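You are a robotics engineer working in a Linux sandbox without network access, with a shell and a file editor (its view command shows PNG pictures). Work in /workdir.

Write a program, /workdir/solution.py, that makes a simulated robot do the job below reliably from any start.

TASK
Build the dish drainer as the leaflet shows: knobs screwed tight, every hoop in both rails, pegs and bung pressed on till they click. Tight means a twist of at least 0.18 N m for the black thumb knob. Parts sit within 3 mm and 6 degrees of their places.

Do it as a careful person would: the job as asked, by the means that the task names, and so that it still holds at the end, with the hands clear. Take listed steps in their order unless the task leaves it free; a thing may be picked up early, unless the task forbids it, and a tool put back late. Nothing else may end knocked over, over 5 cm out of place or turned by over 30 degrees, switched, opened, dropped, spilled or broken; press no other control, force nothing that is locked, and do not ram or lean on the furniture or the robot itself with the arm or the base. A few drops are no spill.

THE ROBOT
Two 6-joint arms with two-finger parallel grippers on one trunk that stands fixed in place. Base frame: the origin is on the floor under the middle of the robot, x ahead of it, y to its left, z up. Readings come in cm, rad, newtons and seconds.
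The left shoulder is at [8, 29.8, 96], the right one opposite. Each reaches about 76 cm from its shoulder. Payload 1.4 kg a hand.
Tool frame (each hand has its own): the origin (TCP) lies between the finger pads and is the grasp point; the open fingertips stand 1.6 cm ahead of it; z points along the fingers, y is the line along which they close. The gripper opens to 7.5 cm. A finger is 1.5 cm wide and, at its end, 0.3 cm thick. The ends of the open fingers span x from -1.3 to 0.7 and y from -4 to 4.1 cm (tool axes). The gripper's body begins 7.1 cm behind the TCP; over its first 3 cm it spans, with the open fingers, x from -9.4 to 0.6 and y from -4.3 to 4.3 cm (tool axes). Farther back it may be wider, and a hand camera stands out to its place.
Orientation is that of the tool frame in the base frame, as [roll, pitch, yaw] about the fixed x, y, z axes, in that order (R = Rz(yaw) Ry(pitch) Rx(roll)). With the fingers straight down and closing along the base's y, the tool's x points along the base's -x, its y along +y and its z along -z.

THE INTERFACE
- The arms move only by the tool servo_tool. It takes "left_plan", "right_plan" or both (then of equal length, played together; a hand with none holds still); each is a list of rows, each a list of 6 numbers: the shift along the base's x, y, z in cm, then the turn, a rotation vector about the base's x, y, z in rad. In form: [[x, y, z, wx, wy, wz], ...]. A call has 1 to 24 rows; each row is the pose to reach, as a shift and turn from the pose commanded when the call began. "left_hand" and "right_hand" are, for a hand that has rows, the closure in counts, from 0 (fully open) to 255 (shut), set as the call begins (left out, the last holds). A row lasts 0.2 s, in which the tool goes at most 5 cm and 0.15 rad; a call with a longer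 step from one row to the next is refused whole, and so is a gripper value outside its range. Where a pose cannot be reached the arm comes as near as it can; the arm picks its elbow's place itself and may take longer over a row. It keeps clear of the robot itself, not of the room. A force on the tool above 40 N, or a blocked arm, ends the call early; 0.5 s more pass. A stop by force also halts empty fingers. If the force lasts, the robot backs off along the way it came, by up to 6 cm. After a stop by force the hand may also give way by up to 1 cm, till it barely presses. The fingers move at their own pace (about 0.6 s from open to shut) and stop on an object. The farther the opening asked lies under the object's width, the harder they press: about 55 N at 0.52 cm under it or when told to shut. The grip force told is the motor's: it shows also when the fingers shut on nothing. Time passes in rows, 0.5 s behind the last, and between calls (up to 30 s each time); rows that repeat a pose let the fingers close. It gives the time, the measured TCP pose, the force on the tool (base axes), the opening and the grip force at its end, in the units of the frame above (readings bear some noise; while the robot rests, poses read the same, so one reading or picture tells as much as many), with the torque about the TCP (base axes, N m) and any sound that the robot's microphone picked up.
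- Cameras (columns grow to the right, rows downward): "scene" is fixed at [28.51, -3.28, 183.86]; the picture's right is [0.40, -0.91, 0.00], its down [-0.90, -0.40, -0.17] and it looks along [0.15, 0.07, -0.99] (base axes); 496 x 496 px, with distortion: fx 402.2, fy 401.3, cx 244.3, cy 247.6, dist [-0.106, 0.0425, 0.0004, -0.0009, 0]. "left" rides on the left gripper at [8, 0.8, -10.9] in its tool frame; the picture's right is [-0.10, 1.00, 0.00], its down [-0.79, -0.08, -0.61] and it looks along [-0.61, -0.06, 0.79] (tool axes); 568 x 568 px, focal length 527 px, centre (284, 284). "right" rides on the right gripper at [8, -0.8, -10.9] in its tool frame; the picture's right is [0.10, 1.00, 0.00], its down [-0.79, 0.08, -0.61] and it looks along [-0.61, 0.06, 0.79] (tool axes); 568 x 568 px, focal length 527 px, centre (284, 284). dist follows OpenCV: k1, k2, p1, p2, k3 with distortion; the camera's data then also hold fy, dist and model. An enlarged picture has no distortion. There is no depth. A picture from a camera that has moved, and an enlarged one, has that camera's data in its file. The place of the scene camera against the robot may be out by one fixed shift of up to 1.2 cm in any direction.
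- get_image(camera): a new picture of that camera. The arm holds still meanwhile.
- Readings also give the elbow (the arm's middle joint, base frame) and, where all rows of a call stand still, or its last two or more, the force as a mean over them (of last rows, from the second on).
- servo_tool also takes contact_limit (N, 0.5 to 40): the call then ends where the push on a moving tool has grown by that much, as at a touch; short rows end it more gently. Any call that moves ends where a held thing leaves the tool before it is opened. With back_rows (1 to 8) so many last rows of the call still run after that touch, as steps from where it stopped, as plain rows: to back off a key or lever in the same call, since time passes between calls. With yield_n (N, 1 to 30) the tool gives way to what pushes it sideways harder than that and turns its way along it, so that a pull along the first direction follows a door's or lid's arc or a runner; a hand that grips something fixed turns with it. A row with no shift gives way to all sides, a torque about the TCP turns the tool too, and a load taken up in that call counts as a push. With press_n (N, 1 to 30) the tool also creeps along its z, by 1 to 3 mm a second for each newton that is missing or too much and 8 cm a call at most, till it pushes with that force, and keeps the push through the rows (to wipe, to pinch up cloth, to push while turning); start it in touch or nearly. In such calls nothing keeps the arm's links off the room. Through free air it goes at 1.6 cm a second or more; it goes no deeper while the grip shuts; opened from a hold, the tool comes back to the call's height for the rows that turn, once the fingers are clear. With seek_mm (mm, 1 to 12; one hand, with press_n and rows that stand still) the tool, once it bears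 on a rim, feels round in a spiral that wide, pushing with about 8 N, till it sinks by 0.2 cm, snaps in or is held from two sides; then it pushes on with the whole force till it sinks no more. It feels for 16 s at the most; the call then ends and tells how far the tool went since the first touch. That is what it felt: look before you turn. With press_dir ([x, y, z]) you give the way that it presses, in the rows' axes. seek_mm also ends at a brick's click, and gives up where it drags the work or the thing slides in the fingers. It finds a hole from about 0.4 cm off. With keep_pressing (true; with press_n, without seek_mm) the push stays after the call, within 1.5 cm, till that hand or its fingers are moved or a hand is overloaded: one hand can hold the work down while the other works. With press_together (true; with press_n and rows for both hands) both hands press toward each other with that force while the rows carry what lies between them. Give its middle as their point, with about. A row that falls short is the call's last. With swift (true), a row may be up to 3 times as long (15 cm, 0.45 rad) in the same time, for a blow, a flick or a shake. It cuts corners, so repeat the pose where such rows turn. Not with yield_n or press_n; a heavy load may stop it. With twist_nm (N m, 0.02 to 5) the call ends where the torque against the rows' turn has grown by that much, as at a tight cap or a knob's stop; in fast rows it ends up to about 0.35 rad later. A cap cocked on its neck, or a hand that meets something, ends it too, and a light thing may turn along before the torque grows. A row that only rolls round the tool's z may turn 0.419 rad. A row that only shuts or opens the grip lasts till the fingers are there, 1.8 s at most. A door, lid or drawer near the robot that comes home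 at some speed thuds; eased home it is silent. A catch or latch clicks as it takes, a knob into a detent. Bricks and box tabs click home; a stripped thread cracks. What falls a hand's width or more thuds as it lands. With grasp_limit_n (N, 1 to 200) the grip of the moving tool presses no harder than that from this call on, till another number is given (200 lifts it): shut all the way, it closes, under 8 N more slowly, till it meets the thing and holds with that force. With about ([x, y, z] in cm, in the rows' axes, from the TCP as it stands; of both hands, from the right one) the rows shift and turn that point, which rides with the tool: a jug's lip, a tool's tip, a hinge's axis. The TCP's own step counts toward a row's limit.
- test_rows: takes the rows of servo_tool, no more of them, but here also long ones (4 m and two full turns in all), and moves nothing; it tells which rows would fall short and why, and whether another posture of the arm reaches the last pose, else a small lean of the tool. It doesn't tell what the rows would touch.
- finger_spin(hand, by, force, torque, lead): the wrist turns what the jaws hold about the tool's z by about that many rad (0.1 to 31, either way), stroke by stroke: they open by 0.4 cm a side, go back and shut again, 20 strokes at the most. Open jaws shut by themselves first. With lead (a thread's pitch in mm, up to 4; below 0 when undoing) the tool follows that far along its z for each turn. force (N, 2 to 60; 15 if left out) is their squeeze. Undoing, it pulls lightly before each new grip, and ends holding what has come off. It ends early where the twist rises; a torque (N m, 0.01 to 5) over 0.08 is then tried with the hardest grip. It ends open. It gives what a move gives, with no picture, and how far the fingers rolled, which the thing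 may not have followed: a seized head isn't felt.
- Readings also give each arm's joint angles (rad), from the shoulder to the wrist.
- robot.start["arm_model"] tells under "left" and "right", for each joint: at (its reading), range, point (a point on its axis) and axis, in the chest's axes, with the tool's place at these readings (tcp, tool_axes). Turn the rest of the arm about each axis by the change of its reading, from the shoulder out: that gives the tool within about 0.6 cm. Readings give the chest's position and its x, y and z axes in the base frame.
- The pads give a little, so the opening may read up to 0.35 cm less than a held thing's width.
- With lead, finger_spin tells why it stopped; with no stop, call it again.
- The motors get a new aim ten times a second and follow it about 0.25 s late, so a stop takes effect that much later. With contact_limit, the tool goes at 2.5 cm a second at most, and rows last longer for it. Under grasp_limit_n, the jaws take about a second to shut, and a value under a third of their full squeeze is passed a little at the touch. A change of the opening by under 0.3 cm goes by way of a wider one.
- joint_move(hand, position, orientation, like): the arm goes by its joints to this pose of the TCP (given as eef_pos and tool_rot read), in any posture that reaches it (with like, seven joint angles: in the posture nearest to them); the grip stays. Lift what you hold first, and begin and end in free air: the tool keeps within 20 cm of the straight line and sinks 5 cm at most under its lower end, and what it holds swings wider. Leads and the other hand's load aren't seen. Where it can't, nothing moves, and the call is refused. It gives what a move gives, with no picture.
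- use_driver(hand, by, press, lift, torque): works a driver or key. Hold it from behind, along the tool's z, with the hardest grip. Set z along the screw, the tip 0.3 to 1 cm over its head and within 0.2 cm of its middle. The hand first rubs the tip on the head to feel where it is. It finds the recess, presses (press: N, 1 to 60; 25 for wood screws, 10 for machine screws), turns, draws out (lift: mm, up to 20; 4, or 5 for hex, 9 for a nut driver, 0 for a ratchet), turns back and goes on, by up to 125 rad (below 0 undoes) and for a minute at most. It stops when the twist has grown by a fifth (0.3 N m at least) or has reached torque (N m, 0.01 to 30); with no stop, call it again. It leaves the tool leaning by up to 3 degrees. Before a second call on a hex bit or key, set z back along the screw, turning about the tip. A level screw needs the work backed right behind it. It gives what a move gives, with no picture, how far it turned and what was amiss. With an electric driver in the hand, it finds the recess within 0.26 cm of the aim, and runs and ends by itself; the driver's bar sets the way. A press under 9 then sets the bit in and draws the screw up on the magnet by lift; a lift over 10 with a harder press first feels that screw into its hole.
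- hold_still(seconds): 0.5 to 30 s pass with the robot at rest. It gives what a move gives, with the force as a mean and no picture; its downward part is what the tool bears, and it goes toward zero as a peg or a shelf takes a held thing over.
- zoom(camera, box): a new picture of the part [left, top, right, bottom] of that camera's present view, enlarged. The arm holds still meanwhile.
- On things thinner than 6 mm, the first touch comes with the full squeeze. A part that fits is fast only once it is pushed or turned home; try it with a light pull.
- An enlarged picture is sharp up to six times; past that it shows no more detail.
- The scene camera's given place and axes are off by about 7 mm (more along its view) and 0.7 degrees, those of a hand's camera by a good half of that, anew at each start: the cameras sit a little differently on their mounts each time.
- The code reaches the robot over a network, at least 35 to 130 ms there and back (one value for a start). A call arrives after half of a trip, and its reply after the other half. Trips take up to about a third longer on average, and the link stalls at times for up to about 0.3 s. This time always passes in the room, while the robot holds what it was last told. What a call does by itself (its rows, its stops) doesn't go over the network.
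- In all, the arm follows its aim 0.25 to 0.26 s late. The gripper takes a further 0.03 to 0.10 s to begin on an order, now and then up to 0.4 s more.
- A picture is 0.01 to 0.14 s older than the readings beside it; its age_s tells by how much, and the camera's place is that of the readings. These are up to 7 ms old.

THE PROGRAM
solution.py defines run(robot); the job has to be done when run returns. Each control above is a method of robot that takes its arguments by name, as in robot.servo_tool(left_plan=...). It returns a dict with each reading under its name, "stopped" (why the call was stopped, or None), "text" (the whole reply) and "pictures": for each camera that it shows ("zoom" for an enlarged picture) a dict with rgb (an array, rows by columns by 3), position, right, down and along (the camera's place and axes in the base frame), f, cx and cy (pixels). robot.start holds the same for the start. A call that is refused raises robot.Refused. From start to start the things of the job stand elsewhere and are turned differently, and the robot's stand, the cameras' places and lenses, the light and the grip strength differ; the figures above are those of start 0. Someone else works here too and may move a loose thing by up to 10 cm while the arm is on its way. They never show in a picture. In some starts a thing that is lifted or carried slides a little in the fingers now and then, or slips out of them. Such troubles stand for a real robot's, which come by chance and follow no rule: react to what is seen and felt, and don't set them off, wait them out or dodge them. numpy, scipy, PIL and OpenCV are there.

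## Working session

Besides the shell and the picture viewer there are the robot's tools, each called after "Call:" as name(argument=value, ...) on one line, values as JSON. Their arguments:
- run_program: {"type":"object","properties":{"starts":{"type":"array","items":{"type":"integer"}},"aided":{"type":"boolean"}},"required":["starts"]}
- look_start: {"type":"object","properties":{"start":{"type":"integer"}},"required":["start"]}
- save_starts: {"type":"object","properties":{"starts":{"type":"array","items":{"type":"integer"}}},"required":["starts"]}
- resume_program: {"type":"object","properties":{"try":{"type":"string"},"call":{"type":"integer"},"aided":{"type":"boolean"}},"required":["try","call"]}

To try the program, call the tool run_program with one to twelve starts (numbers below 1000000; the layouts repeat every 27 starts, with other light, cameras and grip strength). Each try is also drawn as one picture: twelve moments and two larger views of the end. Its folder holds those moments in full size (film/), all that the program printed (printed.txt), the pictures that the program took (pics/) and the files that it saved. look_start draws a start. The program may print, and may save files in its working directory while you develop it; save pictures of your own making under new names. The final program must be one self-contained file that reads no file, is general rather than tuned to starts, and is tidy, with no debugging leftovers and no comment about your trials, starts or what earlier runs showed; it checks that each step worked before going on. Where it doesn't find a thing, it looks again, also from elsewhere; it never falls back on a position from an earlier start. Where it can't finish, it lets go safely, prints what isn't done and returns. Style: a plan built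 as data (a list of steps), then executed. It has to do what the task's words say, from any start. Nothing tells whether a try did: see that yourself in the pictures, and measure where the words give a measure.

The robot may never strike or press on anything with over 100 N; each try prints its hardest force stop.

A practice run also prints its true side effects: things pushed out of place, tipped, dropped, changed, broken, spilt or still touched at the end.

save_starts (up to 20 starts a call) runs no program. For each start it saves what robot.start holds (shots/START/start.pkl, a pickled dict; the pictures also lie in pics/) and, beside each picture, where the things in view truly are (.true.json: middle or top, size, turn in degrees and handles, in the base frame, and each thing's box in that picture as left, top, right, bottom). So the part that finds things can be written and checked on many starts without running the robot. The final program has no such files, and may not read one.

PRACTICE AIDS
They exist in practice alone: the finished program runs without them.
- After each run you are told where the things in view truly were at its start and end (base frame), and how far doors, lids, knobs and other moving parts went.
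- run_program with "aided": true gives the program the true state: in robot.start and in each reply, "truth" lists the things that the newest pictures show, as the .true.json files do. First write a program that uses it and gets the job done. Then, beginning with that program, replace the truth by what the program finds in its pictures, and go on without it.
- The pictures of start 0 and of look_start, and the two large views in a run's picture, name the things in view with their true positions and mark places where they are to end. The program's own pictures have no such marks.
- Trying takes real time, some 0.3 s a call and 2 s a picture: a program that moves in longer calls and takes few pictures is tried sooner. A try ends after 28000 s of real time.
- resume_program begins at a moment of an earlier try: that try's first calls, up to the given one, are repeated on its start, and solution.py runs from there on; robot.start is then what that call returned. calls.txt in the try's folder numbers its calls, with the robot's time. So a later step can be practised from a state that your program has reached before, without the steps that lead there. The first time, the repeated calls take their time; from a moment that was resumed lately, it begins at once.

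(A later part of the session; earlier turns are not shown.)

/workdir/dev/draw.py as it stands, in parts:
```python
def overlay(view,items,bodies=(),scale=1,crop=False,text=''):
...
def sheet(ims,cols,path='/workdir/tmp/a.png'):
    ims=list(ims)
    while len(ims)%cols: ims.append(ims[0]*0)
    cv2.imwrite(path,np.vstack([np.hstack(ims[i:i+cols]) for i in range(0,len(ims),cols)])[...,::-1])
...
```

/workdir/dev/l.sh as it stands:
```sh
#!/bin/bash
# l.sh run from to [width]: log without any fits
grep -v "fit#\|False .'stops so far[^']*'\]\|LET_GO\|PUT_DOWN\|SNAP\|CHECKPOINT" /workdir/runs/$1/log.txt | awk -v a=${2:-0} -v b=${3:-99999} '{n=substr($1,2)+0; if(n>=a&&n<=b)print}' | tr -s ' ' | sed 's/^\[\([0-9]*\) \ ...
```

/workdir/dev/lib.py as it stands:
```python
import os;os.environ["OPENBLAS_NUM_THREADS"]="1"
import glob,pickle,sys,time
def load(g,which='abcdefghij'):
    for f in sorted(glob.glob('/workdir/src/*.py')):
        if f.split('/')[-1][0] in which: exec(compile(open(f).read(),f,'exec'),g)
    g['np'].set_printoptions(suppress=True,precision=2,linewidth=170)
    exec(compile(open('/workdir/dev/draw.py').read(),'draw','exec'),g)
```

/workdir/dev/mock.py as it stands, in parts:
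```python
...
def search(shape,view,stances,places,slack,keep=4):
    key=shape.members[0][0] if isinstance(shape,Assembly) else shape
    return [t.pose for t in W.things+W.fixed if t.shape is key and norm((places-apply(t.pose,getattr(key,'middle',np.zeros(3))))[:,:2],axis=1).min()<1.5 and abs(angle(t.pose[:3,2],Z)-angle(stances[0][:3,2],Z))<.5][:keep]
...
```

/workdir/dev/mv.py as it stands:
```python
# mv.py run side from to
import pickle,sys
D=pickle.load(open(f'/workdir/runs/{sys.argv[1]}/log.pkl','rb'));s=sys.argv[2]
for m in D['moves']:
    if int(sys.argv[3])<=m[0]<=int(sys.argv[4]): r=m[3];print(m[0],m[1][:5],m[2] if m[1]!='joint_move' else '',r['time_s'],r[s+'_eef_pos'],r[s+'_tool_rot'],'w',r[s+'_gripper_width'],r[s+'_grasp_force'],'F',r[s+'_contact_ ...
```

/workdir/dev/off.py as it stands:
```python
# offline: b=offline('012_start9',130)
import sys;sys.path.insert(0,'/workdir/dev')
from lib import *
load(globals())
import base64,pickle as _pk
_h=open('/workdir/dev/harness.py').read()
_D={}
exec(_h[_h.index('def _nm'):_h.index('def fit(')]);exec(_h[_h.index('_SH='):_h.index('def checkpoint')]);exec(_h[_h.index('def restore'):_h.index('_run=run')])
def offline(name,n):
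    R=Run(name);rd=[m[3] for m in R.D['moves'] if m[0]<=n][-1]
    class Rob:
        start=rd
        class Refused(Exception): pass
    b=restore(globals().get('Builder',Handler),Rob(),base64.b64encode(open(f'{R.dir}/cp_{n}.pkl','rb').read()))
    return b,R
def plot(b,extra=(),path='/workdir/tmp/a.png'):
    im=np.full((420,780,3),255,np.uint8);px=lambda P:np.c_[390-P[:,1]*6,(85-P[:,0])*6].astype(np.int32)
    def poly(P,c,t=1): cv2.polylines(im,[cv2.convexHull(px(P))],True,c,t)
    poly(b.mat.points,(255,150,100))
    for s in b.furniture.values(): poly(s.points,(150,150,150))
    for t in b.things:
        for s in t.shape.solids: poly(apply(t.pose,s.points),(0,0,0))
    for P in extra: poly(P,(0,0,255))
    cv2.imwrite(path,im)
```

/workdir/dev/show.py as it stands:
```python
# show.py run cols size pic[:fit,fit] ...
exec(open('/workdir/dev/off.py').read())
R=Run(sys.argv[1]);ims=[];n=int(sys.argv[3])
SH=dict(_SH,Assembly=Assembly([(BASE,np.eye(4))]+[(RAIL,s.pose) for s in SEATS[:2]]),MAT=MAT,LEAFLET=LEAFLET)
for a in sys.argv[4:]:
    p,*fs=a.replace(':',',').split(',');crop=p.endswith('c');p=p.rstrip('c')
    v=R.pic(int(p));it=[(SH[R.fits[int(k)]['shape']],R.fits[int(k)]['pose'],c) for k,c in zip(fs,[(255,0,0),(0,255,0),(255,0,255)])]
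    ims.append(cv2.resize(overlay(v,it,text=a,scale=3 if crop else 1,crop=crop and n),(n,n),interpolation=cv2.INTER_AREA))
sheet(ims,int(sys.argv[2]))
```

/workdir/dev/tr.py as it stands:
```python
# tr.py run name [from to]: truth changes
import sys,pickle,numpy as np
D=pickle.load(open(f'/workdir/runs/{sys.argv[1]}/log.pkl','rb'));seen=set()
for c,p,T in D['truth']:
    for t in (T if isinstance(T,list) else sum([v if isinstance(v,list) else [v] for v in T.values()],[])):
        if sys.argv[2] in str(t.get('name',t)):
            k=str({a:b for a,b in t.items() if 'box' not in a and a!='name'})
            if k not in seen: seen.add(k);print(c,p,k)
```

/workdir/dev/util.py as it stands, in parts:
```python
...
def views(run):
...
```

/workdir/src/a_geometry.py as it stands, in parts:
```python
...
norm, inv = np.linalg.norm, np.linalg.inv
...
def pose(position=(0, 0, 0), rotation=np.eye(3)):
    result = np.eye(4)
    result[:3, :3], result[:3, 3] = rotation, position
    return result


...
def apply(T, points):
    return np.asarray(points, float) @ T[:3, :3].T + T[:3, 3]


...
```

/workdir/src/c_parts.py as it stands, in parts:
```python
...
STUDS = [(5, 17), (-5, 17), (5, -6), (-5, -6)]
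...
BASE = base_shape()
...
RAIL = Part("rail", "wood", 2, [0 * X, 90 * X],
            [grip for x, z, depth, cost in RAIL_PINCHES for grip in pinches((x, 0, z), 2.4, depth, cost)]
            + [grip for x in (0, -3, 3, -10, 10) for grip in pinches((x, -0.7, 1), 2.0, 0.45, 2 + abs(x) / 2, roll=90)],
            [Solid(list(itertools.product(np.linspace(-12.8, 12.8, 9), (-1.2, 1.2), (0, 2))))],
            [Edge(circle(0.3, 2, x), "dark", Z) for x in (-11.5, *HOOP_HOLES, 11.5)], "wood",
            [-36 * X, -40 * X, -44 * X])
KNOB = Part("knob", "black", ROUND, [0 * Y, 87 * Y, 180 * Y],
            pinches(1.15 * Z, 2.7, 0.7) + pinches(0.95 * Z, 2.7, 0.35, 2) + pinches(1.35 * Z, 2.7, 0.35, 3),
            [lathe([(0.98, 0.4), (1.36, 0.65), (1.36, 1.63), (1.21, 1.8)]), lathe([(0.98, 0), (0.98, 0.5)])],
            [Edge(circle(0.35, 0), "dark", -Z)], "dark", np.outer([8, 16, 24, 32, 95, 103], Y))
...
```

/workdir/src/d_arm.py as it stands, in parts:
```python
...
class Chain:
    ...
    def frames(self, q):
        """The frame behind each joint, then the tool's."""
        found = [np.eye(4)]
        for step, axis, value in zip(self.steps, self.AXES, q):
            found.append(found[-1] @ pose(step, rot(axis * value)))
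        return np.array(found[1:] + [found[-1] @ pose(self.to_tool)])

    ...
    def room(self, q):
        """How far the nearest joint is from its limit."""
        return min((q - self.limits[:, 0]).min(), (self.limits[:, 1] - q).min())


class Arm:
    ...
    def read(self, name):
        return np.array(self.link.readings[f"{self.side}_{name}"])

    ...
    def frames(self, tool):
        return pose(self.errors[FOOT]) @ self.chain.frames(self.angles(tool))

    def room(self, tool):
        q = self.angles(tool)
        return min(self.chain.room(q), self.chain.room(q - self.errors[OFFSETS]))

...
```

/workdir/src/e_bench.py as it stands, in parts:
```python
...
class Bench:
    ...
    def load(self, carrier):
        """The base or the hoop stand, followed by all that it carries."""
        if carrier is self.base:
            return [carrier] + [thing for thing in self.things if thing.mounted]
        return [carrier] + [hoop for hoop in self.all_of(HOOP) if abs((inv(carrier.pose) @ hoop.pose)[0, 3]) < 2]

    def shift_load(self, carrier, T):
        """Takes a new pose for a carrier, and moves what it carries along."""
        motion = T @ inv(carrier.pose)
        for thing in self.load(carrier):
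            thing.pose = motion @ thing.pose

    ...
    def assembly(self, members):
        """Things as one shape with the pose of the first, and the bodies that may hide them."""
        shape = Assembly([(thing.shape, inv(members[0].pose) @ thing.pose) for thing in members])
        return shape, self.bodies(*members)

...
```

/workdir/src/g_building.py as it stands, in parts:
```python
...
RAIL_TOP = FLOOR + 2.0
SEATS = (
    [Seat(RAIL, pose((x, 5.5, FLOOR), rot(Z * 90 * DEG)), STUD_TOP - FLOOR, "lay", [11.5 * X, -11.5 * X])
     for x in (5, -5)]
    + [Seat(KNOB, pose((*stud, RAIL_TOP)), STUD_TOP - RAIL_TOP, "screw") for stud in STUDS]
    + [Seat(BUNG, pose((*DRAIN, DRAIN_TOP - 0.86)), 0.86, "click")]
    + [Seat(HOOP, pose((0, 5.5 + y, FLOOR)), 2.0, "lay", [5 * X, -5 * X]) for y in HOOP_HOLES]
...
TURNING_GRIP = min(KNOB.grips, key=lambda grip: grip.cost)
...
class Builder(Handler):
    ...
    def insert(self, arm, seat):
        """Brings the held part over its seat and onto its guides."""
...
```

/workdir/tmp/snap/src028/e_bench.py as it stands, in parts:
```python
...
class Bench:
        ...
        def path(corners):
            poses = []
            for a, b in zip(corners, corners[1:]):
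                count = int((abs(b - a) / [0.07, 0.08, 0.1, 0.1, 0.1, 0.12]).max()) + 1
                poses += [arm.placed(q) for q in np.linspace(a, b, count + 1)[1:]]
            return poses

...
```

```bash
cd /workdir && python dev/mv.py 035_start151 right 659 672;python dev/mv.py 035_start151 right 700 712; python dev/mv.py 035_start151 right 768 774; grep "^\[77[0-3] " runs/035_start151/log.txt | cut -c1-170; python dev/tr.py 035_start151 knob | awk '$1>650 && $1<780' | cut -c1-120 | head -30; python dev/show.py 035_start151 4 400 178 186 197 198
```

```text
659 servo {'twist_nm': 0.25} 1476.8 [48.04, -9.72, 79.45] [3.103, -0.023, -2.283] w 2.56 57.2 F [-10.9, -6.1, 3.2]  
660 servo {'right_hand': 71} 1479.0 [48.01, -9.72, 79.55] [3.103, -0.023, -2.299] w 5.43 0.1 F [0.3, 0.5, 0.9]  
661 servo {'swift': True} 1484.2 [47.39, -9.83, 79.22] [3.122, 0.042, -0.648] w 5.43 0.0 F [2.8, 2.2, -2.1]  
663 servo {} 1486.3 [47.51, -9.91, 79.3] [3.128, 0.038, -0.647] w 5.43 0.1 F [7.4, 4.5, -1.5]  
664 servo {'right_hand': 255} 1487.7 [47.57, -9.88, 79.33] [3.129, 0.039, -0.646] w 2.59 57.5 F [5.2, 3.1, -0.5]  
665 servo {'swift': True} 1491.2 [48.1, -10.15, 79.43] [-3.138, -0.009, 1.77] w 2.59 57.6 F [9.3, 4.0, -0.4]  
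666 servo {'right_hand': 71} 1492.5 [47.84, -10.11, 79.45] [-3.123, -0.012, 1.73] w 5.36 0.0 F [8.8, 3.7, -2.8]  
667 servo {'swift': True} 1496.7 [47.59, -10.2, 79.32] [3.12, 0.031, -0.651] w 5.36 0.1 F [7.9, 4.6, -2.3]  
669 servo {} 1498.8 [48.43, -9.77, 79.74] [-3.14, 0.026, -0.633] w 5.36 0.1 F [-6.3, -2.9, 0.8]  
670 servo {'right_hand': 255} 1500.0 [48.36, -9.87, 79.7] [3.138, 0.03, -0.634] w 2.57 57.0 F [2.4, 1.0, 3.5]  
671 servo {'swift': True} 1503.4 [48.15, -9.79, 79.81] [-3.131, -0.032, 1.805] w 2.57 57.0 F [4.4, 1.9, 3.4]  
672 servo {'right_hand': 71} 1505.1 [48.18, -9.7, 79.81] [-3.126, -0.033, 1.774] w 5.38 0.0 F [-6.2, -2.0, -0.4]  
700 servo {'swift': True} 1547.1 [48.03, -10.07, 79.65] [-3.141, -0.01, 1.665] w 2.54 56.5 F [4.8, 1.8, 1.7]  
701 servo {'right_hand': 71} 1548.4 [47.78, -10.09, 79.57] [-3.124, -0.009, 1.614] w 5.45 0.1 F [-2.0, -1.1, -0.5]  
702 servo {'swift': True} 1551.0 [48.47, -9.78, 79.86] [3.13, -0.009, -3.009] w 5.45 0.0 F [-1.7, -0.7, 2.0]  
704 servo {} 1552.8 [48.44, -9.78, 79.83] [3.13, -0.009, -3.009] w 5.45 0.0 F [0.5, 0.1, 1.3]  
705 servo {'right_hand': 255} 1554.2 [48.43, -9.84, 79.81] [3.133, -0.012, -3.007] w 2.59 57.1 F [-13.1, -5.8, 0.0]  
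706 servo {'swift': True} 1556.1 [48.02, -9.97, 79.67] [-3.14, -0.014, 1.659] w 2.6 56.7 F [6.7, 3.0, 2.1]  
707 servo {'right_hand': 71} 1557.3 [47.89, -10.01, 79.69] [-3.128, -0.012, 1.614] w 5.37 0.0 F [1.6, 0.6, 1.3]  
708 servo {'swift': True} 1560.2 [48.61, -9.76, 79.84] [3.128, -0.007, -3.009] w 5.37 0.0 F [-5.9, -2.2, 2.0]  
710 servo {} 1562.0 [48.37, -9.89, 79.72] [3.129, -0.018, -3.011] w 5.37 0.0 F [5.1, 2.4, -0.1]  
711 servo {'right_hand': 255} 1563.2 [48.38, -9.87, 79.72] [3.129, -0.018, -3.011] w 2.56 57.4 F [-14.0, -6.3, 0.2]  
712 servo {'swift': True} 1565.0 [48.04, -9.92, 79.59] [-3.14, -0.008, 1.663] w 2.56 57.4 F [5.6, 3.3, 0.4]  
768 servo {} 1664.9 [47.89, -9.76, 79.58] [-3.119, -0.024, 1.868] w 4.71 0.0 F [-7.8, -3.5, 1.2]  
769 servo {'right_hand': 255} 1666.1 [48.06, -9.74, 79.57] [-3.124, -0.023, 1.866] w 2.58 56.9 F [-4.6, -2.8, 1.6]  
770 servo {'twist_nm': 0.25} 1667.3 [48.15, -9.93, 79.55] [-3.126, -0.028, 1.593] w 2.58 56.3 F [6.6, 2.1, 0.8]  
771 servo {'right_hand': 71} 1669.1 [48.13, -9.85, 79.57] [-3.124, -0.029, 1.586] w 5.39 0.1 F [0.0, 0.8, 0.5]  
772 servo {'swift': True} 1671.7 [48.51, -9.87, 79.83] [3.117, -0.005, -2.915] w 5.39 0.0 F [-12.8, -5.2, 0.7]  
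774 servo {} 1674.0 [48.76, -9.7, 82.05] [3.117, 0.0, -2.913] w 5.39 0.1 F [-3.6, -1.3, -2.2]  
[770 p197 1667s]    turn {'twist_nm': 0.25} False M [-0.07 -0.28  0.11] F [6.6 2.1 0.8] lag 2.0 j6 1.892
[770 p197 1667s] REGRIP right 
[773 p198 1672s]   fit#2834 track_base Assembly s=0.58 n=210 at [43.11 -3.33 74.25] d=[-0.02 -0.24 -0.04 -0.07  0.19  0.  ]
[773 p198 1672s]   fit#2835 track_base Assembly s=0.38 n=197 at [43.22 -4.12 74.14] d=[ 0.05  0.48 -0.15  0.16  0.24  0.31]
[773 p198 1672s]   fit#2836 track_base Assembly s=0.57 n=209 at [43.1  -3.35 74.27] d=[-0.05  0.74 -0.02  0.04  0.17  0.04]
[773 p198 1672s]   fit#2837 track_base Assembly s=0.57 n=210 at [43.1  -3.35 74.27] d=[-0.04  0.24 -0.02  0.01  0.18  0.03]
[773 p198 1672s]   fit#2838 track_base Assembly s=0.57 n=210 at [43.11 -3.34 74.26] d=[-0.03 -0.25 -0.03 -0.02  0.19  0.02]
[773 p198 1672s]   fit#2839 track_base Assembly s=0.58 n=210 at [43.11 -3.34 74.26] d=[-0.02 -0.75 -0.03 -0.05  0.19  0.01]
[773 p198 1672s]   fit#2840 track_base Assembly s=0.33 n=229 at [43.19 -2.32 74.12] d=[ 0.07 -0.23 -0.17 -0.14  0.04 -0.11]
[773 p198 1672s]   fit#2841 track_base Assembly s=0.28 n=255 at [43.17 -1.65 74.13] d=[ 0.06 -0.06 -0.16 -0.11  0.07 -0.05]
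[773 p198 1672s]   fit#2842 track_base Assembly s=0.58 n=210 at [43.11 -3.34 74.27] d=[-0.   -0.    0.01  0.01  0.08 -0.  ]
[773 p198 1672s]   fit#2843 seating knob s=0.18 n=56 at [48.38 -9.69 76.85] d=[ 0.   -0.01  0.02  0.04  0.   -0.  ]
[773 p198 1672s]   fit#2844 seating knob s=0.17 n=56 at [48.36 -9.69 76.94] d=[-0.02 -0.01 -0.43  0.07 -0.23 -0.  ]
[773 p198 1672s] TROUBLE in regrip the knob is not on its stud
[773 p198 1672s] RECOVER
653 176 {'centre': [47.6, -10.1, 82.5], 'size': [2.7, 2.7, 1.8], 'yaw': -2.0, 'tilt': 1, 'foot_top_z': [81.6, 83.5]}
655 177 {'centre': [47.7, -10.1, 80.6], 'size': [2.7, 2.7, 1.8], 'yaw': -2.0, 'tilt': 0, 'foot_top_z': [79.7, 81.5]}
662 178 {'centre': [48.0, 13.1, 78.2], 'size': [2.7, 2.7, 1.8], 'yaw': -87.0, 'tilt': 0, 'foot_top_z': [77.3, 79.1]}
662 178 {'centre': [47.7, -9.9, 78.8], 'size': [2.7, 2.7, 1.8], 'yaw': -95.0, 'tilt': 0, 'foot_top_z': [77.9, 79.7]}
662 178 {'centre': [38.0, 13.2, 78.2], 'size': [2.7, 2.7, 1.8], 'yaw': 122.0, 'tilt': 0, 'foot_top_z': [77.3, 79.1]}
668 179 {'centre': [48.0, 13.2, 78.2], 'size': [2.7, 2.7, 1.8], 'yaw': -86.0, 'tilt': 0, 'foot_top_z': [77.3, 79.1]}
668 179 {'centre': [48.2, -9.8, 78.7], 'size': [2.7, 2.7, 1.8], 'yaw': 61.0, 'tilt': 0, 'foot_top_z': [77.8, 79.7]}
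668 179 {'centre': [38.0, 13.2, 78.2], 'size': [2.7, 2.7, 1.8], 'yaw': 124.0, 'tilt': 0, 'foot_top_z': [77.3, 79.1]}
674 180 {'centre': [48.0, 13.2, 78.2], 'size': [2.7, 2.7, 1.8], 'yaw': -85.0, 'tilt': 0, 'foot_top_z': [77.3, 79.1]}
674 180 {'centre': [48.2, -9.7, 78.7], 'size': [2.7, 2.7, 1.8], 'yaw': -157.0, 'tilt': 0, 'foot_top_z': [77.8, 79.6]}
680 181 {'centre': [48.2, -9.8, 78.7], 'size': [2.7, 2.7, 1.8], 'yaw': 125.0, 'tilt': 0, 'foot_top_z': [77.7, 79.6]}
680 181 {'centre': [38.0, 13.1, 78.2], 'size': [2.7, 2.7, 1.8], 'yaw': 124.0, 'tilt': 0, 'foot_top_z': [77.3, 79.1]}
686 182 {'centre': [48.2, -9.8, 78.6], 'size': [2.7, 2.7, 1.8], 'yaw': 47.0, 'tilt': 0, 'foot_top_z': [77.7, 79.6]}
692 183 {'centre': [48.2, -9.8, 78.6], 'size': [2.7, 2.7, 1.8], 'yaw': -32.0, 'tilt': 0, 'foot_top_z': [77.7, 79.5]}
697 184 {'centre': [48.2, -9.8, 78.6], 'size': [2.7, 2.7, 1.8], 'yaw': -127.0, 'tilt': 0, 'foot_top_z': [77.7, 79.5]}
703 185 {'centre': [48.2, -9.8, 78.6], 'size': [2.7, 2.7, 1.8], 'yaw': 137.0, 'tilt': 0, 'foot_top_z': [77.6, 79.5]}
709 186 {'centre': [48.2, -9.8, 78.5], 'size': [2.7, 2.7, 1.8], 'yaw': 43.0, 'tilt': 0, 'foot_top_z': [77.6, 79.5]}
715 187 {'centre': [48.2, -9.8, 78.5], 'size': [2.7, 2.7, 1.8], 'yaw': -51.0, 'tilt': 0, 'foot_top_z': [77.6, 79.4]}
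721 188 {'centre': [48.2, -9.8, 78.5], 'size': [2.7, 2.7, 1.8], 'yaw': -147.0, 'tilt': 0, 'foot_top_z': [77.6, 79.4]}
727 189 {'centre': [48.2, -9.8, 78.5], 'size': [2.7, 2.7, 1.8], 'yaw': 119.0, 'tilt': 0, 'foot_top_z': [77.5, 79.4]}
732 190 {'centre': [48.2, -9.8, 78.4], 'size': [2.7, 2.7, 1.8], 'yaw': 25.0, 'tilt': 0, 'foot_top_z': [77.5, 79.4]}
738 191 {'centre': [48.2, -9.8, 78.4], 'size': [2.7, 2.7, 1.8], 'yaw': -69.0, 'tilt': 0, 'foot_top_z': [77.5, 79.3]}
744 192 {'centre': [48.2, -9.8, 78.4], 'size': [2.7, 2.7, 1.8], 'yaw': -163.0, 'tilt': 0, 'foot_top_z': [77.4, 79.3]}
750 193 {'centre': [48.2, -9.8, 78.3], 'size': [2.7, 2.7, 1.8], 'yaw': 102.0, 'tilt': 0, 'foot_top_z': [77.4, 79.3]}
759 194 {'centre': [48.2, -9.8, 78.3], 'size': [2.7, 2.7, 1.8], 'yaw': 8.0, 'tilt': 0, 'foot_top_z': [77.4, 79.2]}
773 198 {'centre': [48.2, -9.8, 78.3], 'size': [2.7, 2.7, 1.8], 'yaw': -8.0, 'tilt': 0, 'foot_top_z': [77.4, 79.2]}
```

View /workdir/tmp/a.png

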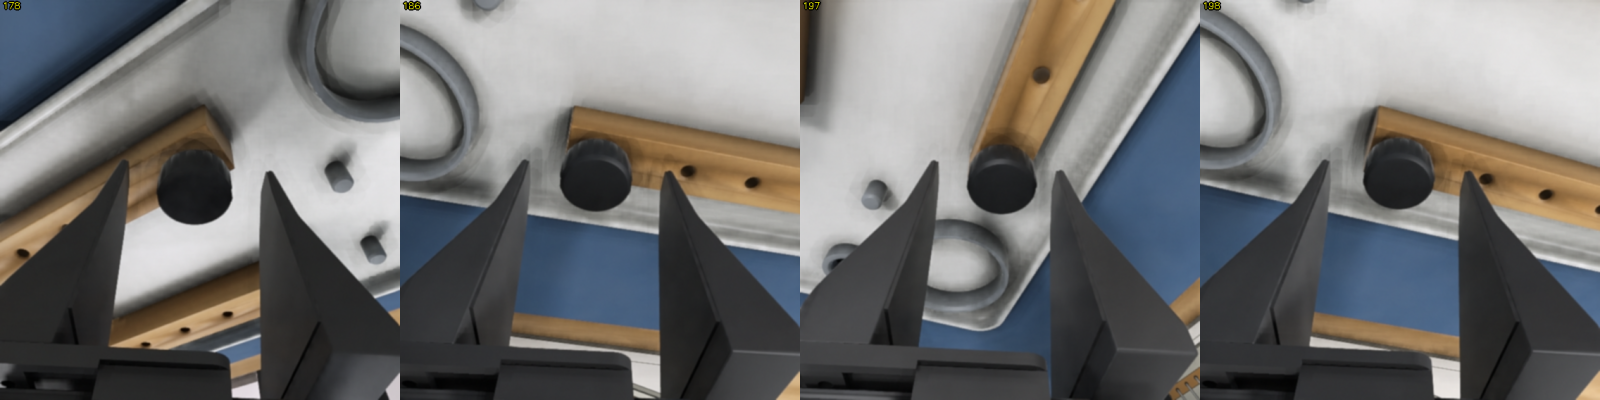

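```bash
cd /workdir && grep "track_base\|seating\|refind" runs/035_start151/log.txt | awk '{n=substr($1,2)+0; if(n>=744&&n<=800)print}' | tr -s ' ' | awk '{k=$2 $5; last[k]=$0; if(!(k in first)){first[k]=$0; o[++n]=k}} END{for(i=1;i<=n;i++){print first[o[i]]}}' | cut -c1-150; ls runs/035_start151/cp*; cat dev/over.py; cat > tmp/k1.py <<'E'
import sys;sys.path.insert(0,'/workdir/dev')
from off import *
b,R=offline('035_start151',579)
ims=[]
for n in (193,196,197,198):
    f=[f for f in R.fits if f['by']=='track_base' and R.views[f['views'][0]]['n']==n][0]
    b.shift_load(b.base,f['pose'])
    sh,bo=b.assembly([t for t in b.load(b.base) if t.shape in (BASE,RAIL)])
    ims.append(overlay(R.pic(n),[(sh,b.base.pose,(255,0,0)),(KNOB,b.base.pose@SEATS[4].pose@pose(Z*.12),(0,255,0))],scale=1.3,text=f"{n} {f['support']:.2f}"))
sheet(ims,2)
E
python tmp/k1.py
```

```text
[744 p192 1613s] fit#2774 track_base Assembly s=0.57 n=215 at [43.1 -3.3 74.29] d=[-0.01 0.05 0.03 0.01 0.2 -0.01]
[744 p192 1613s] fit#2783 seating knob s=0.60 n=62 at [48.21 -9.2 77.09] d=[-0.01 0. 0.2 -0.03 -0.12 0. ]
[750 p193 1623s] fit#2785 track_base Assembly s=0.57 n=211 at [43.07 -3.3 74.28] d=[-0.03 0. 0.01 -0.04 0.27 0.08]
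[750 p193 1623s] fit#2794 seating knob s=0.60 n=62 at [48.2 -9.18 77.05] d=[-0.01 0.01 0.17 -0.01 -0.08 0.01]
[759 p194 1644s] fit#2796 refind Assembly s=0.66 n=560 at [43.14 -3.63 74.1 ] d=[ 0.07 -0.33 -0.16 -0.09 -0.2 -0.23]
[761 p195 1649s] fit#2805 track_base Assembly s=0.64 n=440 at [43.29 -3.54 74.15] d=[ 0.15 0.09 -0.1 0.12 -0.13 0.05]
[761 p195 1649s] fit#2814 seating knob s=0.93 n=33 at [48.39 -9.45 76.87] d=[ 0. 0. 0.1 0.04 0.02 -0. ]
[765 p196 1659s] fit#2816 track_base Assembly s=0.63 n=250 at [43.03 -3.16 74.28] d=[-0.26 0.38 0.03 -0.16 0.33 0.09]
[767 p197 1663s] fit#2825 track_base Assembly s=0.65 n=182 at [43.12 -3.1 74.31] d=[ 0.08 0.05 0.05 -0.09 0.35 -0.04]
[773 p198 1672s] fit#2834 track_base Assembly s=0.58 n=210 at [43.11 -3.33 74.25] d=[-0.02 -0.24 -0.04 -0.07 0.19 0. ]
[773 p198 1672s] fit#2843 seating knob s=0.18 n=56 at [48.38 -9.69 76.85] d=[ 0. -0.01 0.02 0.04 0. -0. ]
[777 p199 1680s] fit#2845 refind Assembly s=0.69 n=634 at [43.03 -3.6 74.06] d=[-0.08 -0.27 -0.19 -0.13 -0.15 -0.11]
[779 p200 1685s] fit#2854 track_base Assembly s=0.63 n=450 at [43.22 -3.5 74.21] d=[ 0.18 0.11 -0.04 0.19 0.02 0.02]
[779 p200 1685s] fit#2863 seating knob s=0.84 n=34 at [48.31 -9.42 76.93] d=[-0.01 0. 0.12 0.05 -0.05 -0. ]
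[783 p201 1696s] fit#2865 track_base Assembly s=0.62 n=245 at [43.05 -3.15 74.31] d=[-0.17 0.35 0.05 -0.11 0.31 0.05]
[785 p202 1700s] fit#2874 track_base Assembly s=0.65 n=183 at [43.1 -3.11 74.32] d=[ 0.04 0.03 0.03 -0.19 0.38 0.04]
[791 p203 1708s] fit#2883 track_base Assembly s=0.57 n=205 at [43.14 -3.39 74.26] d=[ 0.02 -0.29 -0.05 -0.1 0.17 0.01]
[791 p203 1708s] fit#2892 seating knob s=0.19 n=56 at [48.34 -9.7 76.9 ] d=[-0. -0. 0.08 0.01 -0.02 0. ]
[795 p204 1716s] fit#2894 refind Assembly s=0.64 n=553 at [42.95 -3.53 74.26] d=[-0.19 -0.13 0.01 0.1 0.07 -0.11]
[797 p205 1722s] fit#2903 track_base Assembly s=0.66 n=432 at [43.13 -3.46 74.14] d=[ 0.18 0.07 -0.12 0.03 -0.29 0.03]
[797 p205 1722s] fit#2912 seating knob s=0.92 n=33 at [48.23 -9.38 76.88] d=[ 0.01 -0.01 0.1 0.05 0.04 -0. ]
[800 p206 1730s] fit#2914 track_base Assembly s=0.63 n=245 at [43.03 -3.15 74.29] d=[-0.1 0.31 0.04 -0.1 0.3 0.07]
runs/035_start151/cp_233.pkl
runs/035_start151/cp_332.pkl
runs/035_start151/cp_360.pkl
runs/035_start151/cp_389.pkl
runs/035_start151/cp_477.pkl
runs/035_start151/cp_579.pkl
runs/035_start151/cp_827.pkl
runs/035_start151/cp_831.pkl
exec(open('/workdir/dev/off.py').read())
b,R=offline(sys.argv[1],int(sys.argv[2]))
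sheet([cv2.resize(overlay(R.pic(int(p)),[(t.shape,t.pose,(255,0,0)) for t in b.things],text=p),(400,400),interpolation=cv2.INTER_AREA) for p in sys.argv[3:]],3)
```

View /workdir/tmp/a.png

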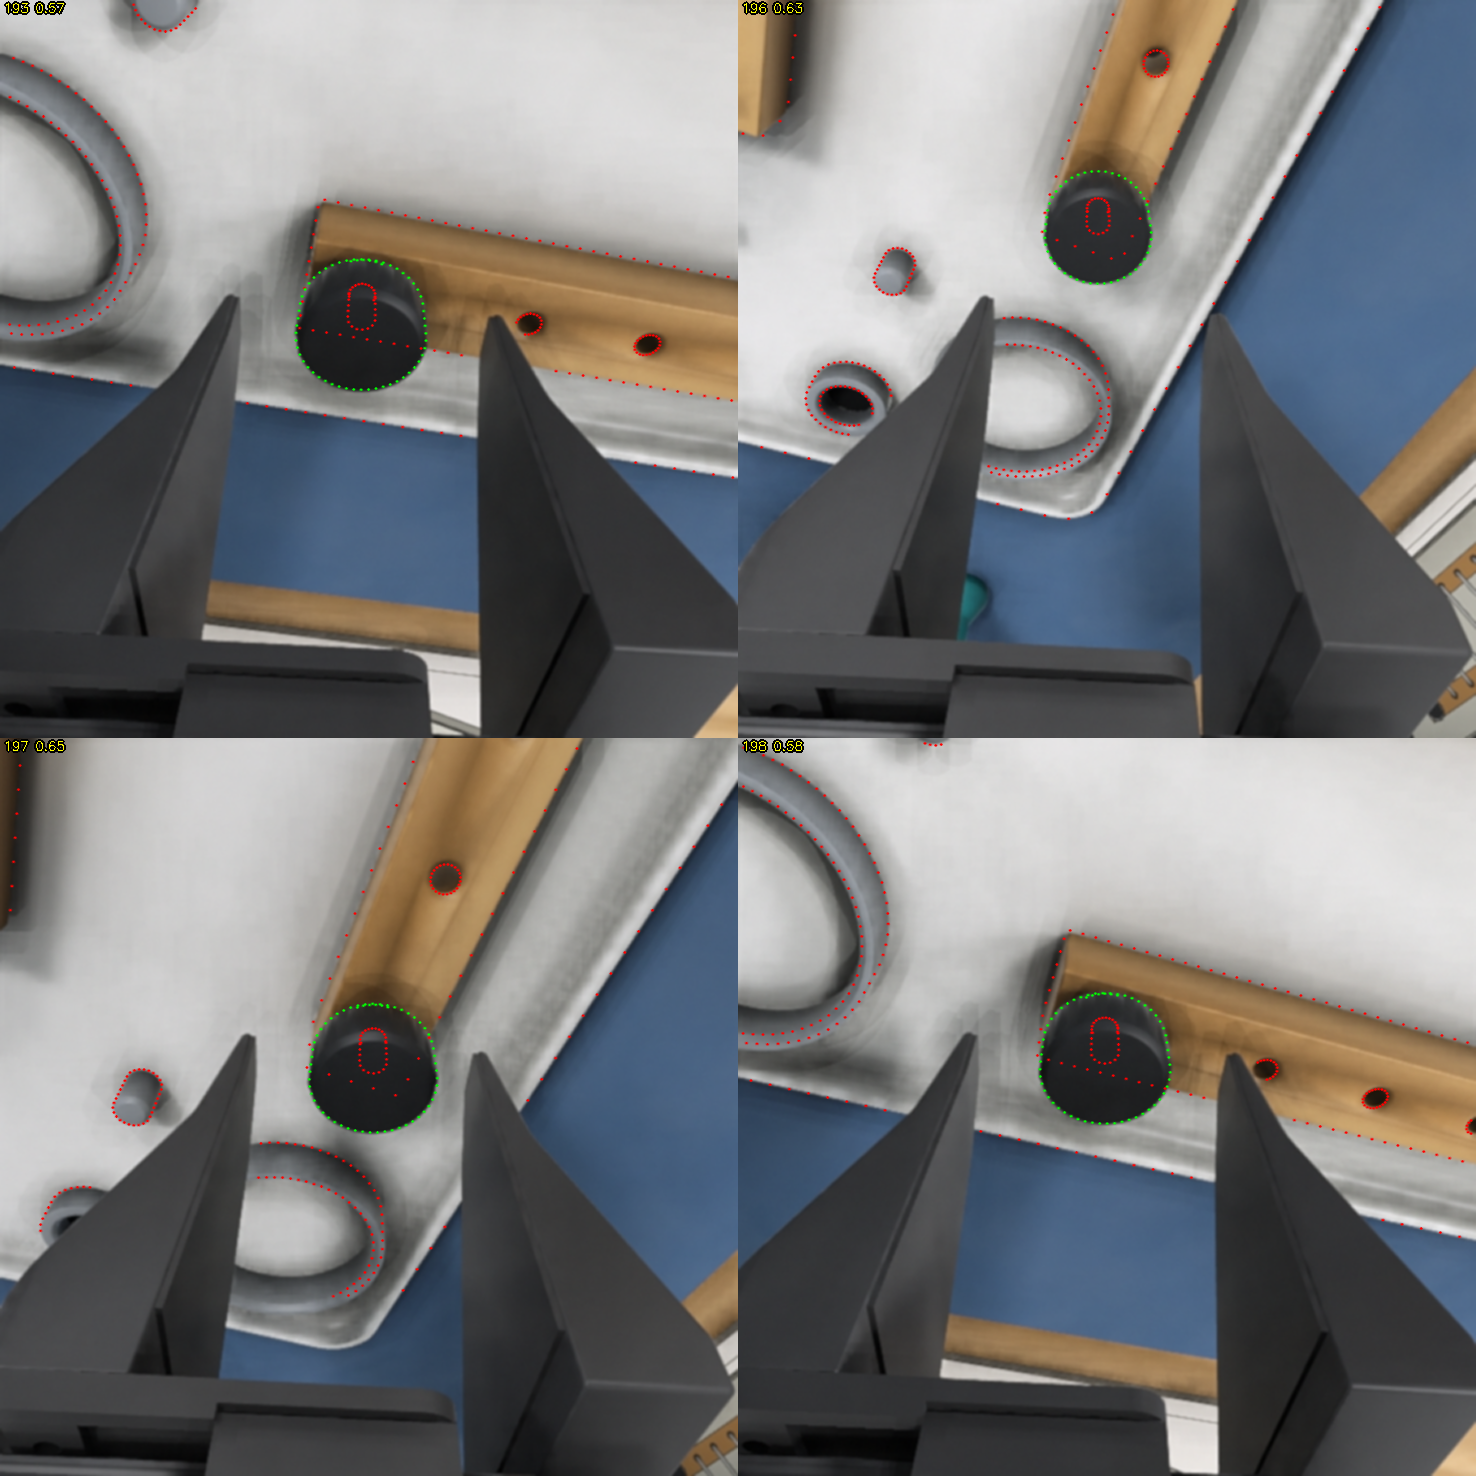

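```bash
cd /workdir && for r in 136:3 137:1; do echo; sh dev/l.sh 035_start${r%:*} 0 9999 130 | awk -v k=${r#*:} '$0~"===== mount knob "k{f=1} $0~"===== mount knob "(k+1){f=0} f' | grep -v "REGRIP\|REPLY" | awk '/-> /{printf "%s ",$4; next} /turn/{printf "[%s %s] ",$1,$NF; next} {print ""; printf "%s ",$0}' | cut -c1-420| head -40; done
```

```text
587 p145 ===== mount knob 3 
587 p145 EXAMINE knob@[39.92 -31.6 75.27] T0 
592 p146 GRASP knob@[40.07 -31.65 75.23] T0 move(right c=10.4 g=4.00 z0=[0.45 0.22 -0.87] to [40.57 7.75 76.64] x1=[0.43 -0.75 -0. 
605 p149 EXAMINE knob@[40.43 7.75 76.97] T1 
610 p150 GRASP knob@[40.59 7.08 76.76] T0 move(left c=4.9 g=0.00 z0=[0. -0.01 -1.] to [45.76 7.11 78.64] x1=[-0.52 -0.85 -0.]) 
620 p153 sight [-0.12 0.4 3.58] hold [-0.11 -0. 0.16 0. -0.46 0.] F [8.8 -5.2 -1.4] -0.08  
622 p154 sight [0.16 -0.01 2.54] hold [-0.11 -0. 0.16 0. -0.45 0.] F [-0.5 1.9 2.8] -0.08  
624 p154 ready [0.11 -0.05 1.62] 
625 p154 enter True [0.07 -0.02 0.6] hold [-0.11 -0. 0.16 0. -0.45 0.] F [3. -0.7 3.4] -0.05  [626 0.124] 0.70 [632 -1.817] 0.54 [638 -1.805] 0.51 [644 -1.667] 0.49 [650 -1.803] 0.45 [656 -1.806] 0.43 [662 -1.838] 0.40 [668 -1.826] 0.38 [674 -1.806] 0.35 [680 -1.803] 0.33 [686 -1.799] 0.30 [692 -1.806] 0.27 [698 -1.808] 0.26 [704 -1.834] 0.23 [710 -1.805] 0.20 [715 -1.819] 0.19 [721 -1.82] 0.16 [727 -1.831] 
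727 p171 RECOVER 
730 p171 CHECK_PLACE BASE@[41.32 13.19 76.32] T1 
733 p172 INSPECT knob@[46.28 7.38 78.64] T0  [0.01 
735 p173 GRASP knob@[46.37 7.38 78.81] T0 move(left c=4.7 g=0.00 z0=[0. 0. -1.] to [46.37 7.38 78.64] x1=[-0.5 -0.86 -0.]) [745 -1.707] -0.09 [751 -0.246] 
751 p176 TIGHTEN left  [753 -0.349] [754 -0.466] True 
757 p177 INSPECT knob@[46.55 7.42 78.72] T0 v201 
762 p179 TROUBLE in inspect the knob is not in its place 
762 p179 RECOVER 
762 p179 CHECK_PLACE BASE@[41.32 13.36 76.02] T0 
764 p180 EXAMINE knob@[46.37 7.82 78.35] T0 
768 p182 EXAMINE knob@[46.33 7.23 78.77] T0 
770 p183 GRASP knob@[46.34 7.05 78.91] T3 move(left c=7.8 g=0.00 z0=[0.05 -0. -1.] to [46.23 7.48 78.64] x1=[-0.5 -0.86 -0.]) 
780 p186 RECOVER 
781 p186 STOW left 
783 p186 TROUBLE in put_down the left arm was stopped: stopped in row 1 (left hand): the held thing left the tool 
783 p186 RECOVER 
784 p186 CHECK_PLACE BASE@[41.26 13.5 76.02] T0 
802 p194 TROUBLE in check_place the base is not to be found 
802 p194 ===== take the hands away 


324 p95 ===== mount knob 1 
324 p95 EXAMINE knob@[41.93 -41.98 74.19] T0 
328 p96 GRASP knob@[41.96 -41.95 74.13] T0 move(right c=3.6 g=0.25 z0=[0.09 -0.11 -0.99] to [45.5 0.27 75.44] x1=[-0.99 -0.01 -0.1 
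341 p99 EXAMINE knob@[45.36 0.36 75.62] T0 
346 p100 GRASP knob@[45.35 0.01 75.5] T0 move(left c=5.4 g=0.00 z0=[-0. -0. -1.] to [50.86 9.06 77.44] x1=[0.53 0.85 -0.]) 
356 p103 sight [-0.05 0.15 3.77] hold [-0.2 0. 0.11 0. -0.28 -0.] F [9.7 -3.2 -0.9] -0.05  
358 p104 sight [0.07 0.04 2.45] hold [-0.2 0. 0.1 0. -0.3 0.] F [0.9 -0.6 2.1] -0.01  
360 p104 ready [0.04 0.03 1.6] 
361 p104 enter True [0.02 -0.02 0.55] hold [-0.2 0. 0.1 0. -0.3 0.] F [0.7 1.3 4.] -0.06  [362 0.26] 0.60 [368 0.417] 0.58 [374 0.365] 0.54 [380 0.904] 0.52 [386 0.901] 0.50 [392 0.902] 0.47 [398 0.895] 0.48 [404 0.894] 0.44 [410 0.895] 0.43 [416 0.888] 0.41 [422 0.904] 0.40 [428 1.147] 0.39 [434 1.145] 0.39 [440 1.147] 0.36 [446 1.15] 0.35 [452 1.145] 0.34 [458 1.145] 0.33 [464 1.114] 0.32 [470 1.143] 0.30 [476 1.10
573 p139 RECOVER 
576 p139 CHECK_PLACE BASE@[46.28 -8.06 74.98] T0 
581 p140 INSPECT knob@[52.9 8.56 77.44] T0  [0.01 
586 p141 GRASP knob@[52.88 8.33 77.64] T0 move(left c=4.8 g=0.00 z0=[-0. -0. -1.] to [52.88 8.33 77.44] x1=[0.58 0.81 -0.]) [594 -1.932] -0.12 [599 -1.916] -0.13 [604 -1.93] -0.16 [610 -1.936] -0.10 [616 -1.943] -0.20 [622 -1.941] -0.20 [627 -1.944] -0.21 [633 -1.939] -0.24 [638 -1.939] -0.19 [644 -1.944] -0.23 [650 -1.941] -0.27 [656 -1.625] 
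656 p154 TIGHTEN left  [658 -1.773] [659 -1.909] True 
662 p155 INSPECT knob@[52.97 8.25 77.45] T1 v179 [-0.04 
```

```bash
cd /workdir && grep -h -B3 "TROUBLE.*out of reach" runs/035_start144/log.txt runs/033_start70/log.txt runs/028_start35/log.txt | grep -v "fit#" | cut -c1-420; cat > tmp/k2.py <<'E'
import sys;sys.path.insert(0,'/workdir/dev')
from off import *
import re
for d in sorted(glob.glob('runs/035_*')):
    name=d.split('/')[-1];log=open(d+'/log.txt').read()
    b,R=offline(name,int(re.search(r'CHECKPOINT (\d+) mount rail 2',log)[1]));out=[]
    for arm in b.arms:
        foot=arm.frames(arm.aim)[0,:3,3]
        for h in (.4,4.2):
            rs=np.arange(40,52,.1);ok=[arm.room(pose(np.r_[foot[:2],b.base.pose[2,3]+RAIL_TOP+h]+r*X)@TURNING_GRIP.tool)>.06 for r in rs]
            out.append(rs[ok].max())
    st=apply(b.base.pose,[(*s,0) for s in STUDS[::2]])
    print(name[4:],np.round(out,1),'studs',[round(float(min(norm((s-a.frames(a.aim)[0,:3,3])[:2]) for a in b.arms)),1) for s in st],'base',b.base.pose[:2,3].round(1),'front',b.mat.points[:,0].min().round(1),re.findall(r'PULL_BASE \w+ +\[(.*?)\]',log))
print(R.D['moves'][5][3].keys());print(b.link.robot.start['arm_model']['left']['range'],b.link.robot.start['arm_model']['left']['at'],b.arms[0].chain.lengths)
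E
python tmp/k2.py
```

```text
[469 p119 1060s]    turn {'twist_nm': 0.25} False M [0.39 0.39 0.08] F [-2.7  0.9  7. ] lag 2.0 j6 1.225
[469 p119 1060s] REGRIP left 
[471 p119 1064s] REPLY servo_tool False ['left hand out of reach, approached as far as the arm can: row 3 (row 3: joint 6 at its end (1 is at the shoulder); short by 0.2 cm and 0.297 rad)']
[471 p119 1064s] TROUBLE in regrip the left arm was stopped: out of reach
--
[772 p181 1644s] REPLY servo_tool False ['right hand out of reach, approached as far as the arm can: row 1 (row 1: joint 6 at its end (1 is at the shoulder); short by 0.5 cm and 0.035 rad)']
[772 p181 1644s] TROUBLE in regrip the right arm was stopped: out of reach
--
[657 p174 1419s]    turn {'twist_nm': 0.25} False M [-0.01 -0.11  0.07] F [-3.1  0.1  7.8] lag -0.0 j6 -1.885
[657 p174 1419s] REGRIP right 
[659 p174 1422s] REPLY servo_tool False ['right hand out of reach, approached as far as the arm can: row 1 (row 1: joint 6 at its end (1 is at the shoulder); short by 0.2 cm and 0.227 rad)']
[659 p174 1422s] TROUBLE in regrip the right arm was stopped: out of reach
start135 [47.5 46.8 47.7 47. ] studs [38.9, 45.5] base [40.4 12.5] front 32.6 ['-18.   1.   0.']
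start136 [47.5 46.7 47.6 46.9] studs [40.7, 46.5] base [41.2 13.3] front 32.6 ['-18.   2.   0.']
start137 [47.6 46.9 47.6 46.9] studs [47.3, 46.2] base [45.2 -7.7] front 37.7 ['-18. -10.   0.']
start138 [47.7 46.9 47.7 47. ] studs [40.1, 46.0] base [41.  14.3] front 33.5 ['-18.   3.   0.']
start140 [47.6 46.9 47.6 46.9] studs [40.1, 43.8] base [39.4 -1.8] front 28.3 ['-14.  -2.   0.']
start142 [47.5 46.8 47.7 47. ] studs [44.1, 45.7] base [41.2 -4.4] front 27.1 ['-14.  -8.   0.', '-3. -1.  0.', '-1. -2.  0.']
start143 [47.6 46.8 47.6 46.9] studs [42.3, 45.4] base [41.3 -2.8] front 33.7 ['-18.  -2.   0.', '-1. -3.  0.']
start144 [47.6 46.8 47.6 46.8] studs [41.7, 44.6] base [39.9  1.8] front 27.7 ['-14.  -2.   0.']
start145 [47.6 46.8 47.7 46.9] studs [40.7, 46.0] base [42.3 11.6] front 28.3 ['-11.   2.   0.', '-3.  0.  0.']
start146 [47.6 46.9 47.7 46.9] studs [38.4, 44.5] base [37.1  1.7] front 28.8 ['-17.  -4.   0.']
start148 [47.5 46.7 47.7 46.9] studs [41.9, 44.7] base [40.5 -1.5] front 30.1 ['-16.  -7.   0.']
start151 [47.7 46.9 47.6 46.8] studs [45.5, 45.8] base [42.1 -4. ] front 27.4 ['-12.  -4.   0.']
dict_keys(['stopped', 'time_s', 'left_eef_pos', 'left_tool_rot', 'left_contact_force', 'left_torque', 'left_gripper_width', 'left_grasp_force', 'left_joint angles', 'left_elbow', 'right_eef_pos', 'right_tool_rot', 'right_contact_force', 'right_torque', 'right_gripper_width', 'right_grasp_force', 'right_joint angles', 'right_elbow', 'chest position', 'chest axes'])
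[[-2.58309, 3.01942], [-1.53589, 2.05949], [0.0, 0.0], [0.03491, 3.05433], [-1.53589, 1.53589], [0.03491, 3.10669], [-2.05949, 2.05949]] [0.50353, 0.21694, 0.0, 1.46363, 1.45386, 1.56416, 0.49428] [ 2.   26.4  25.22  7.4 ]
```

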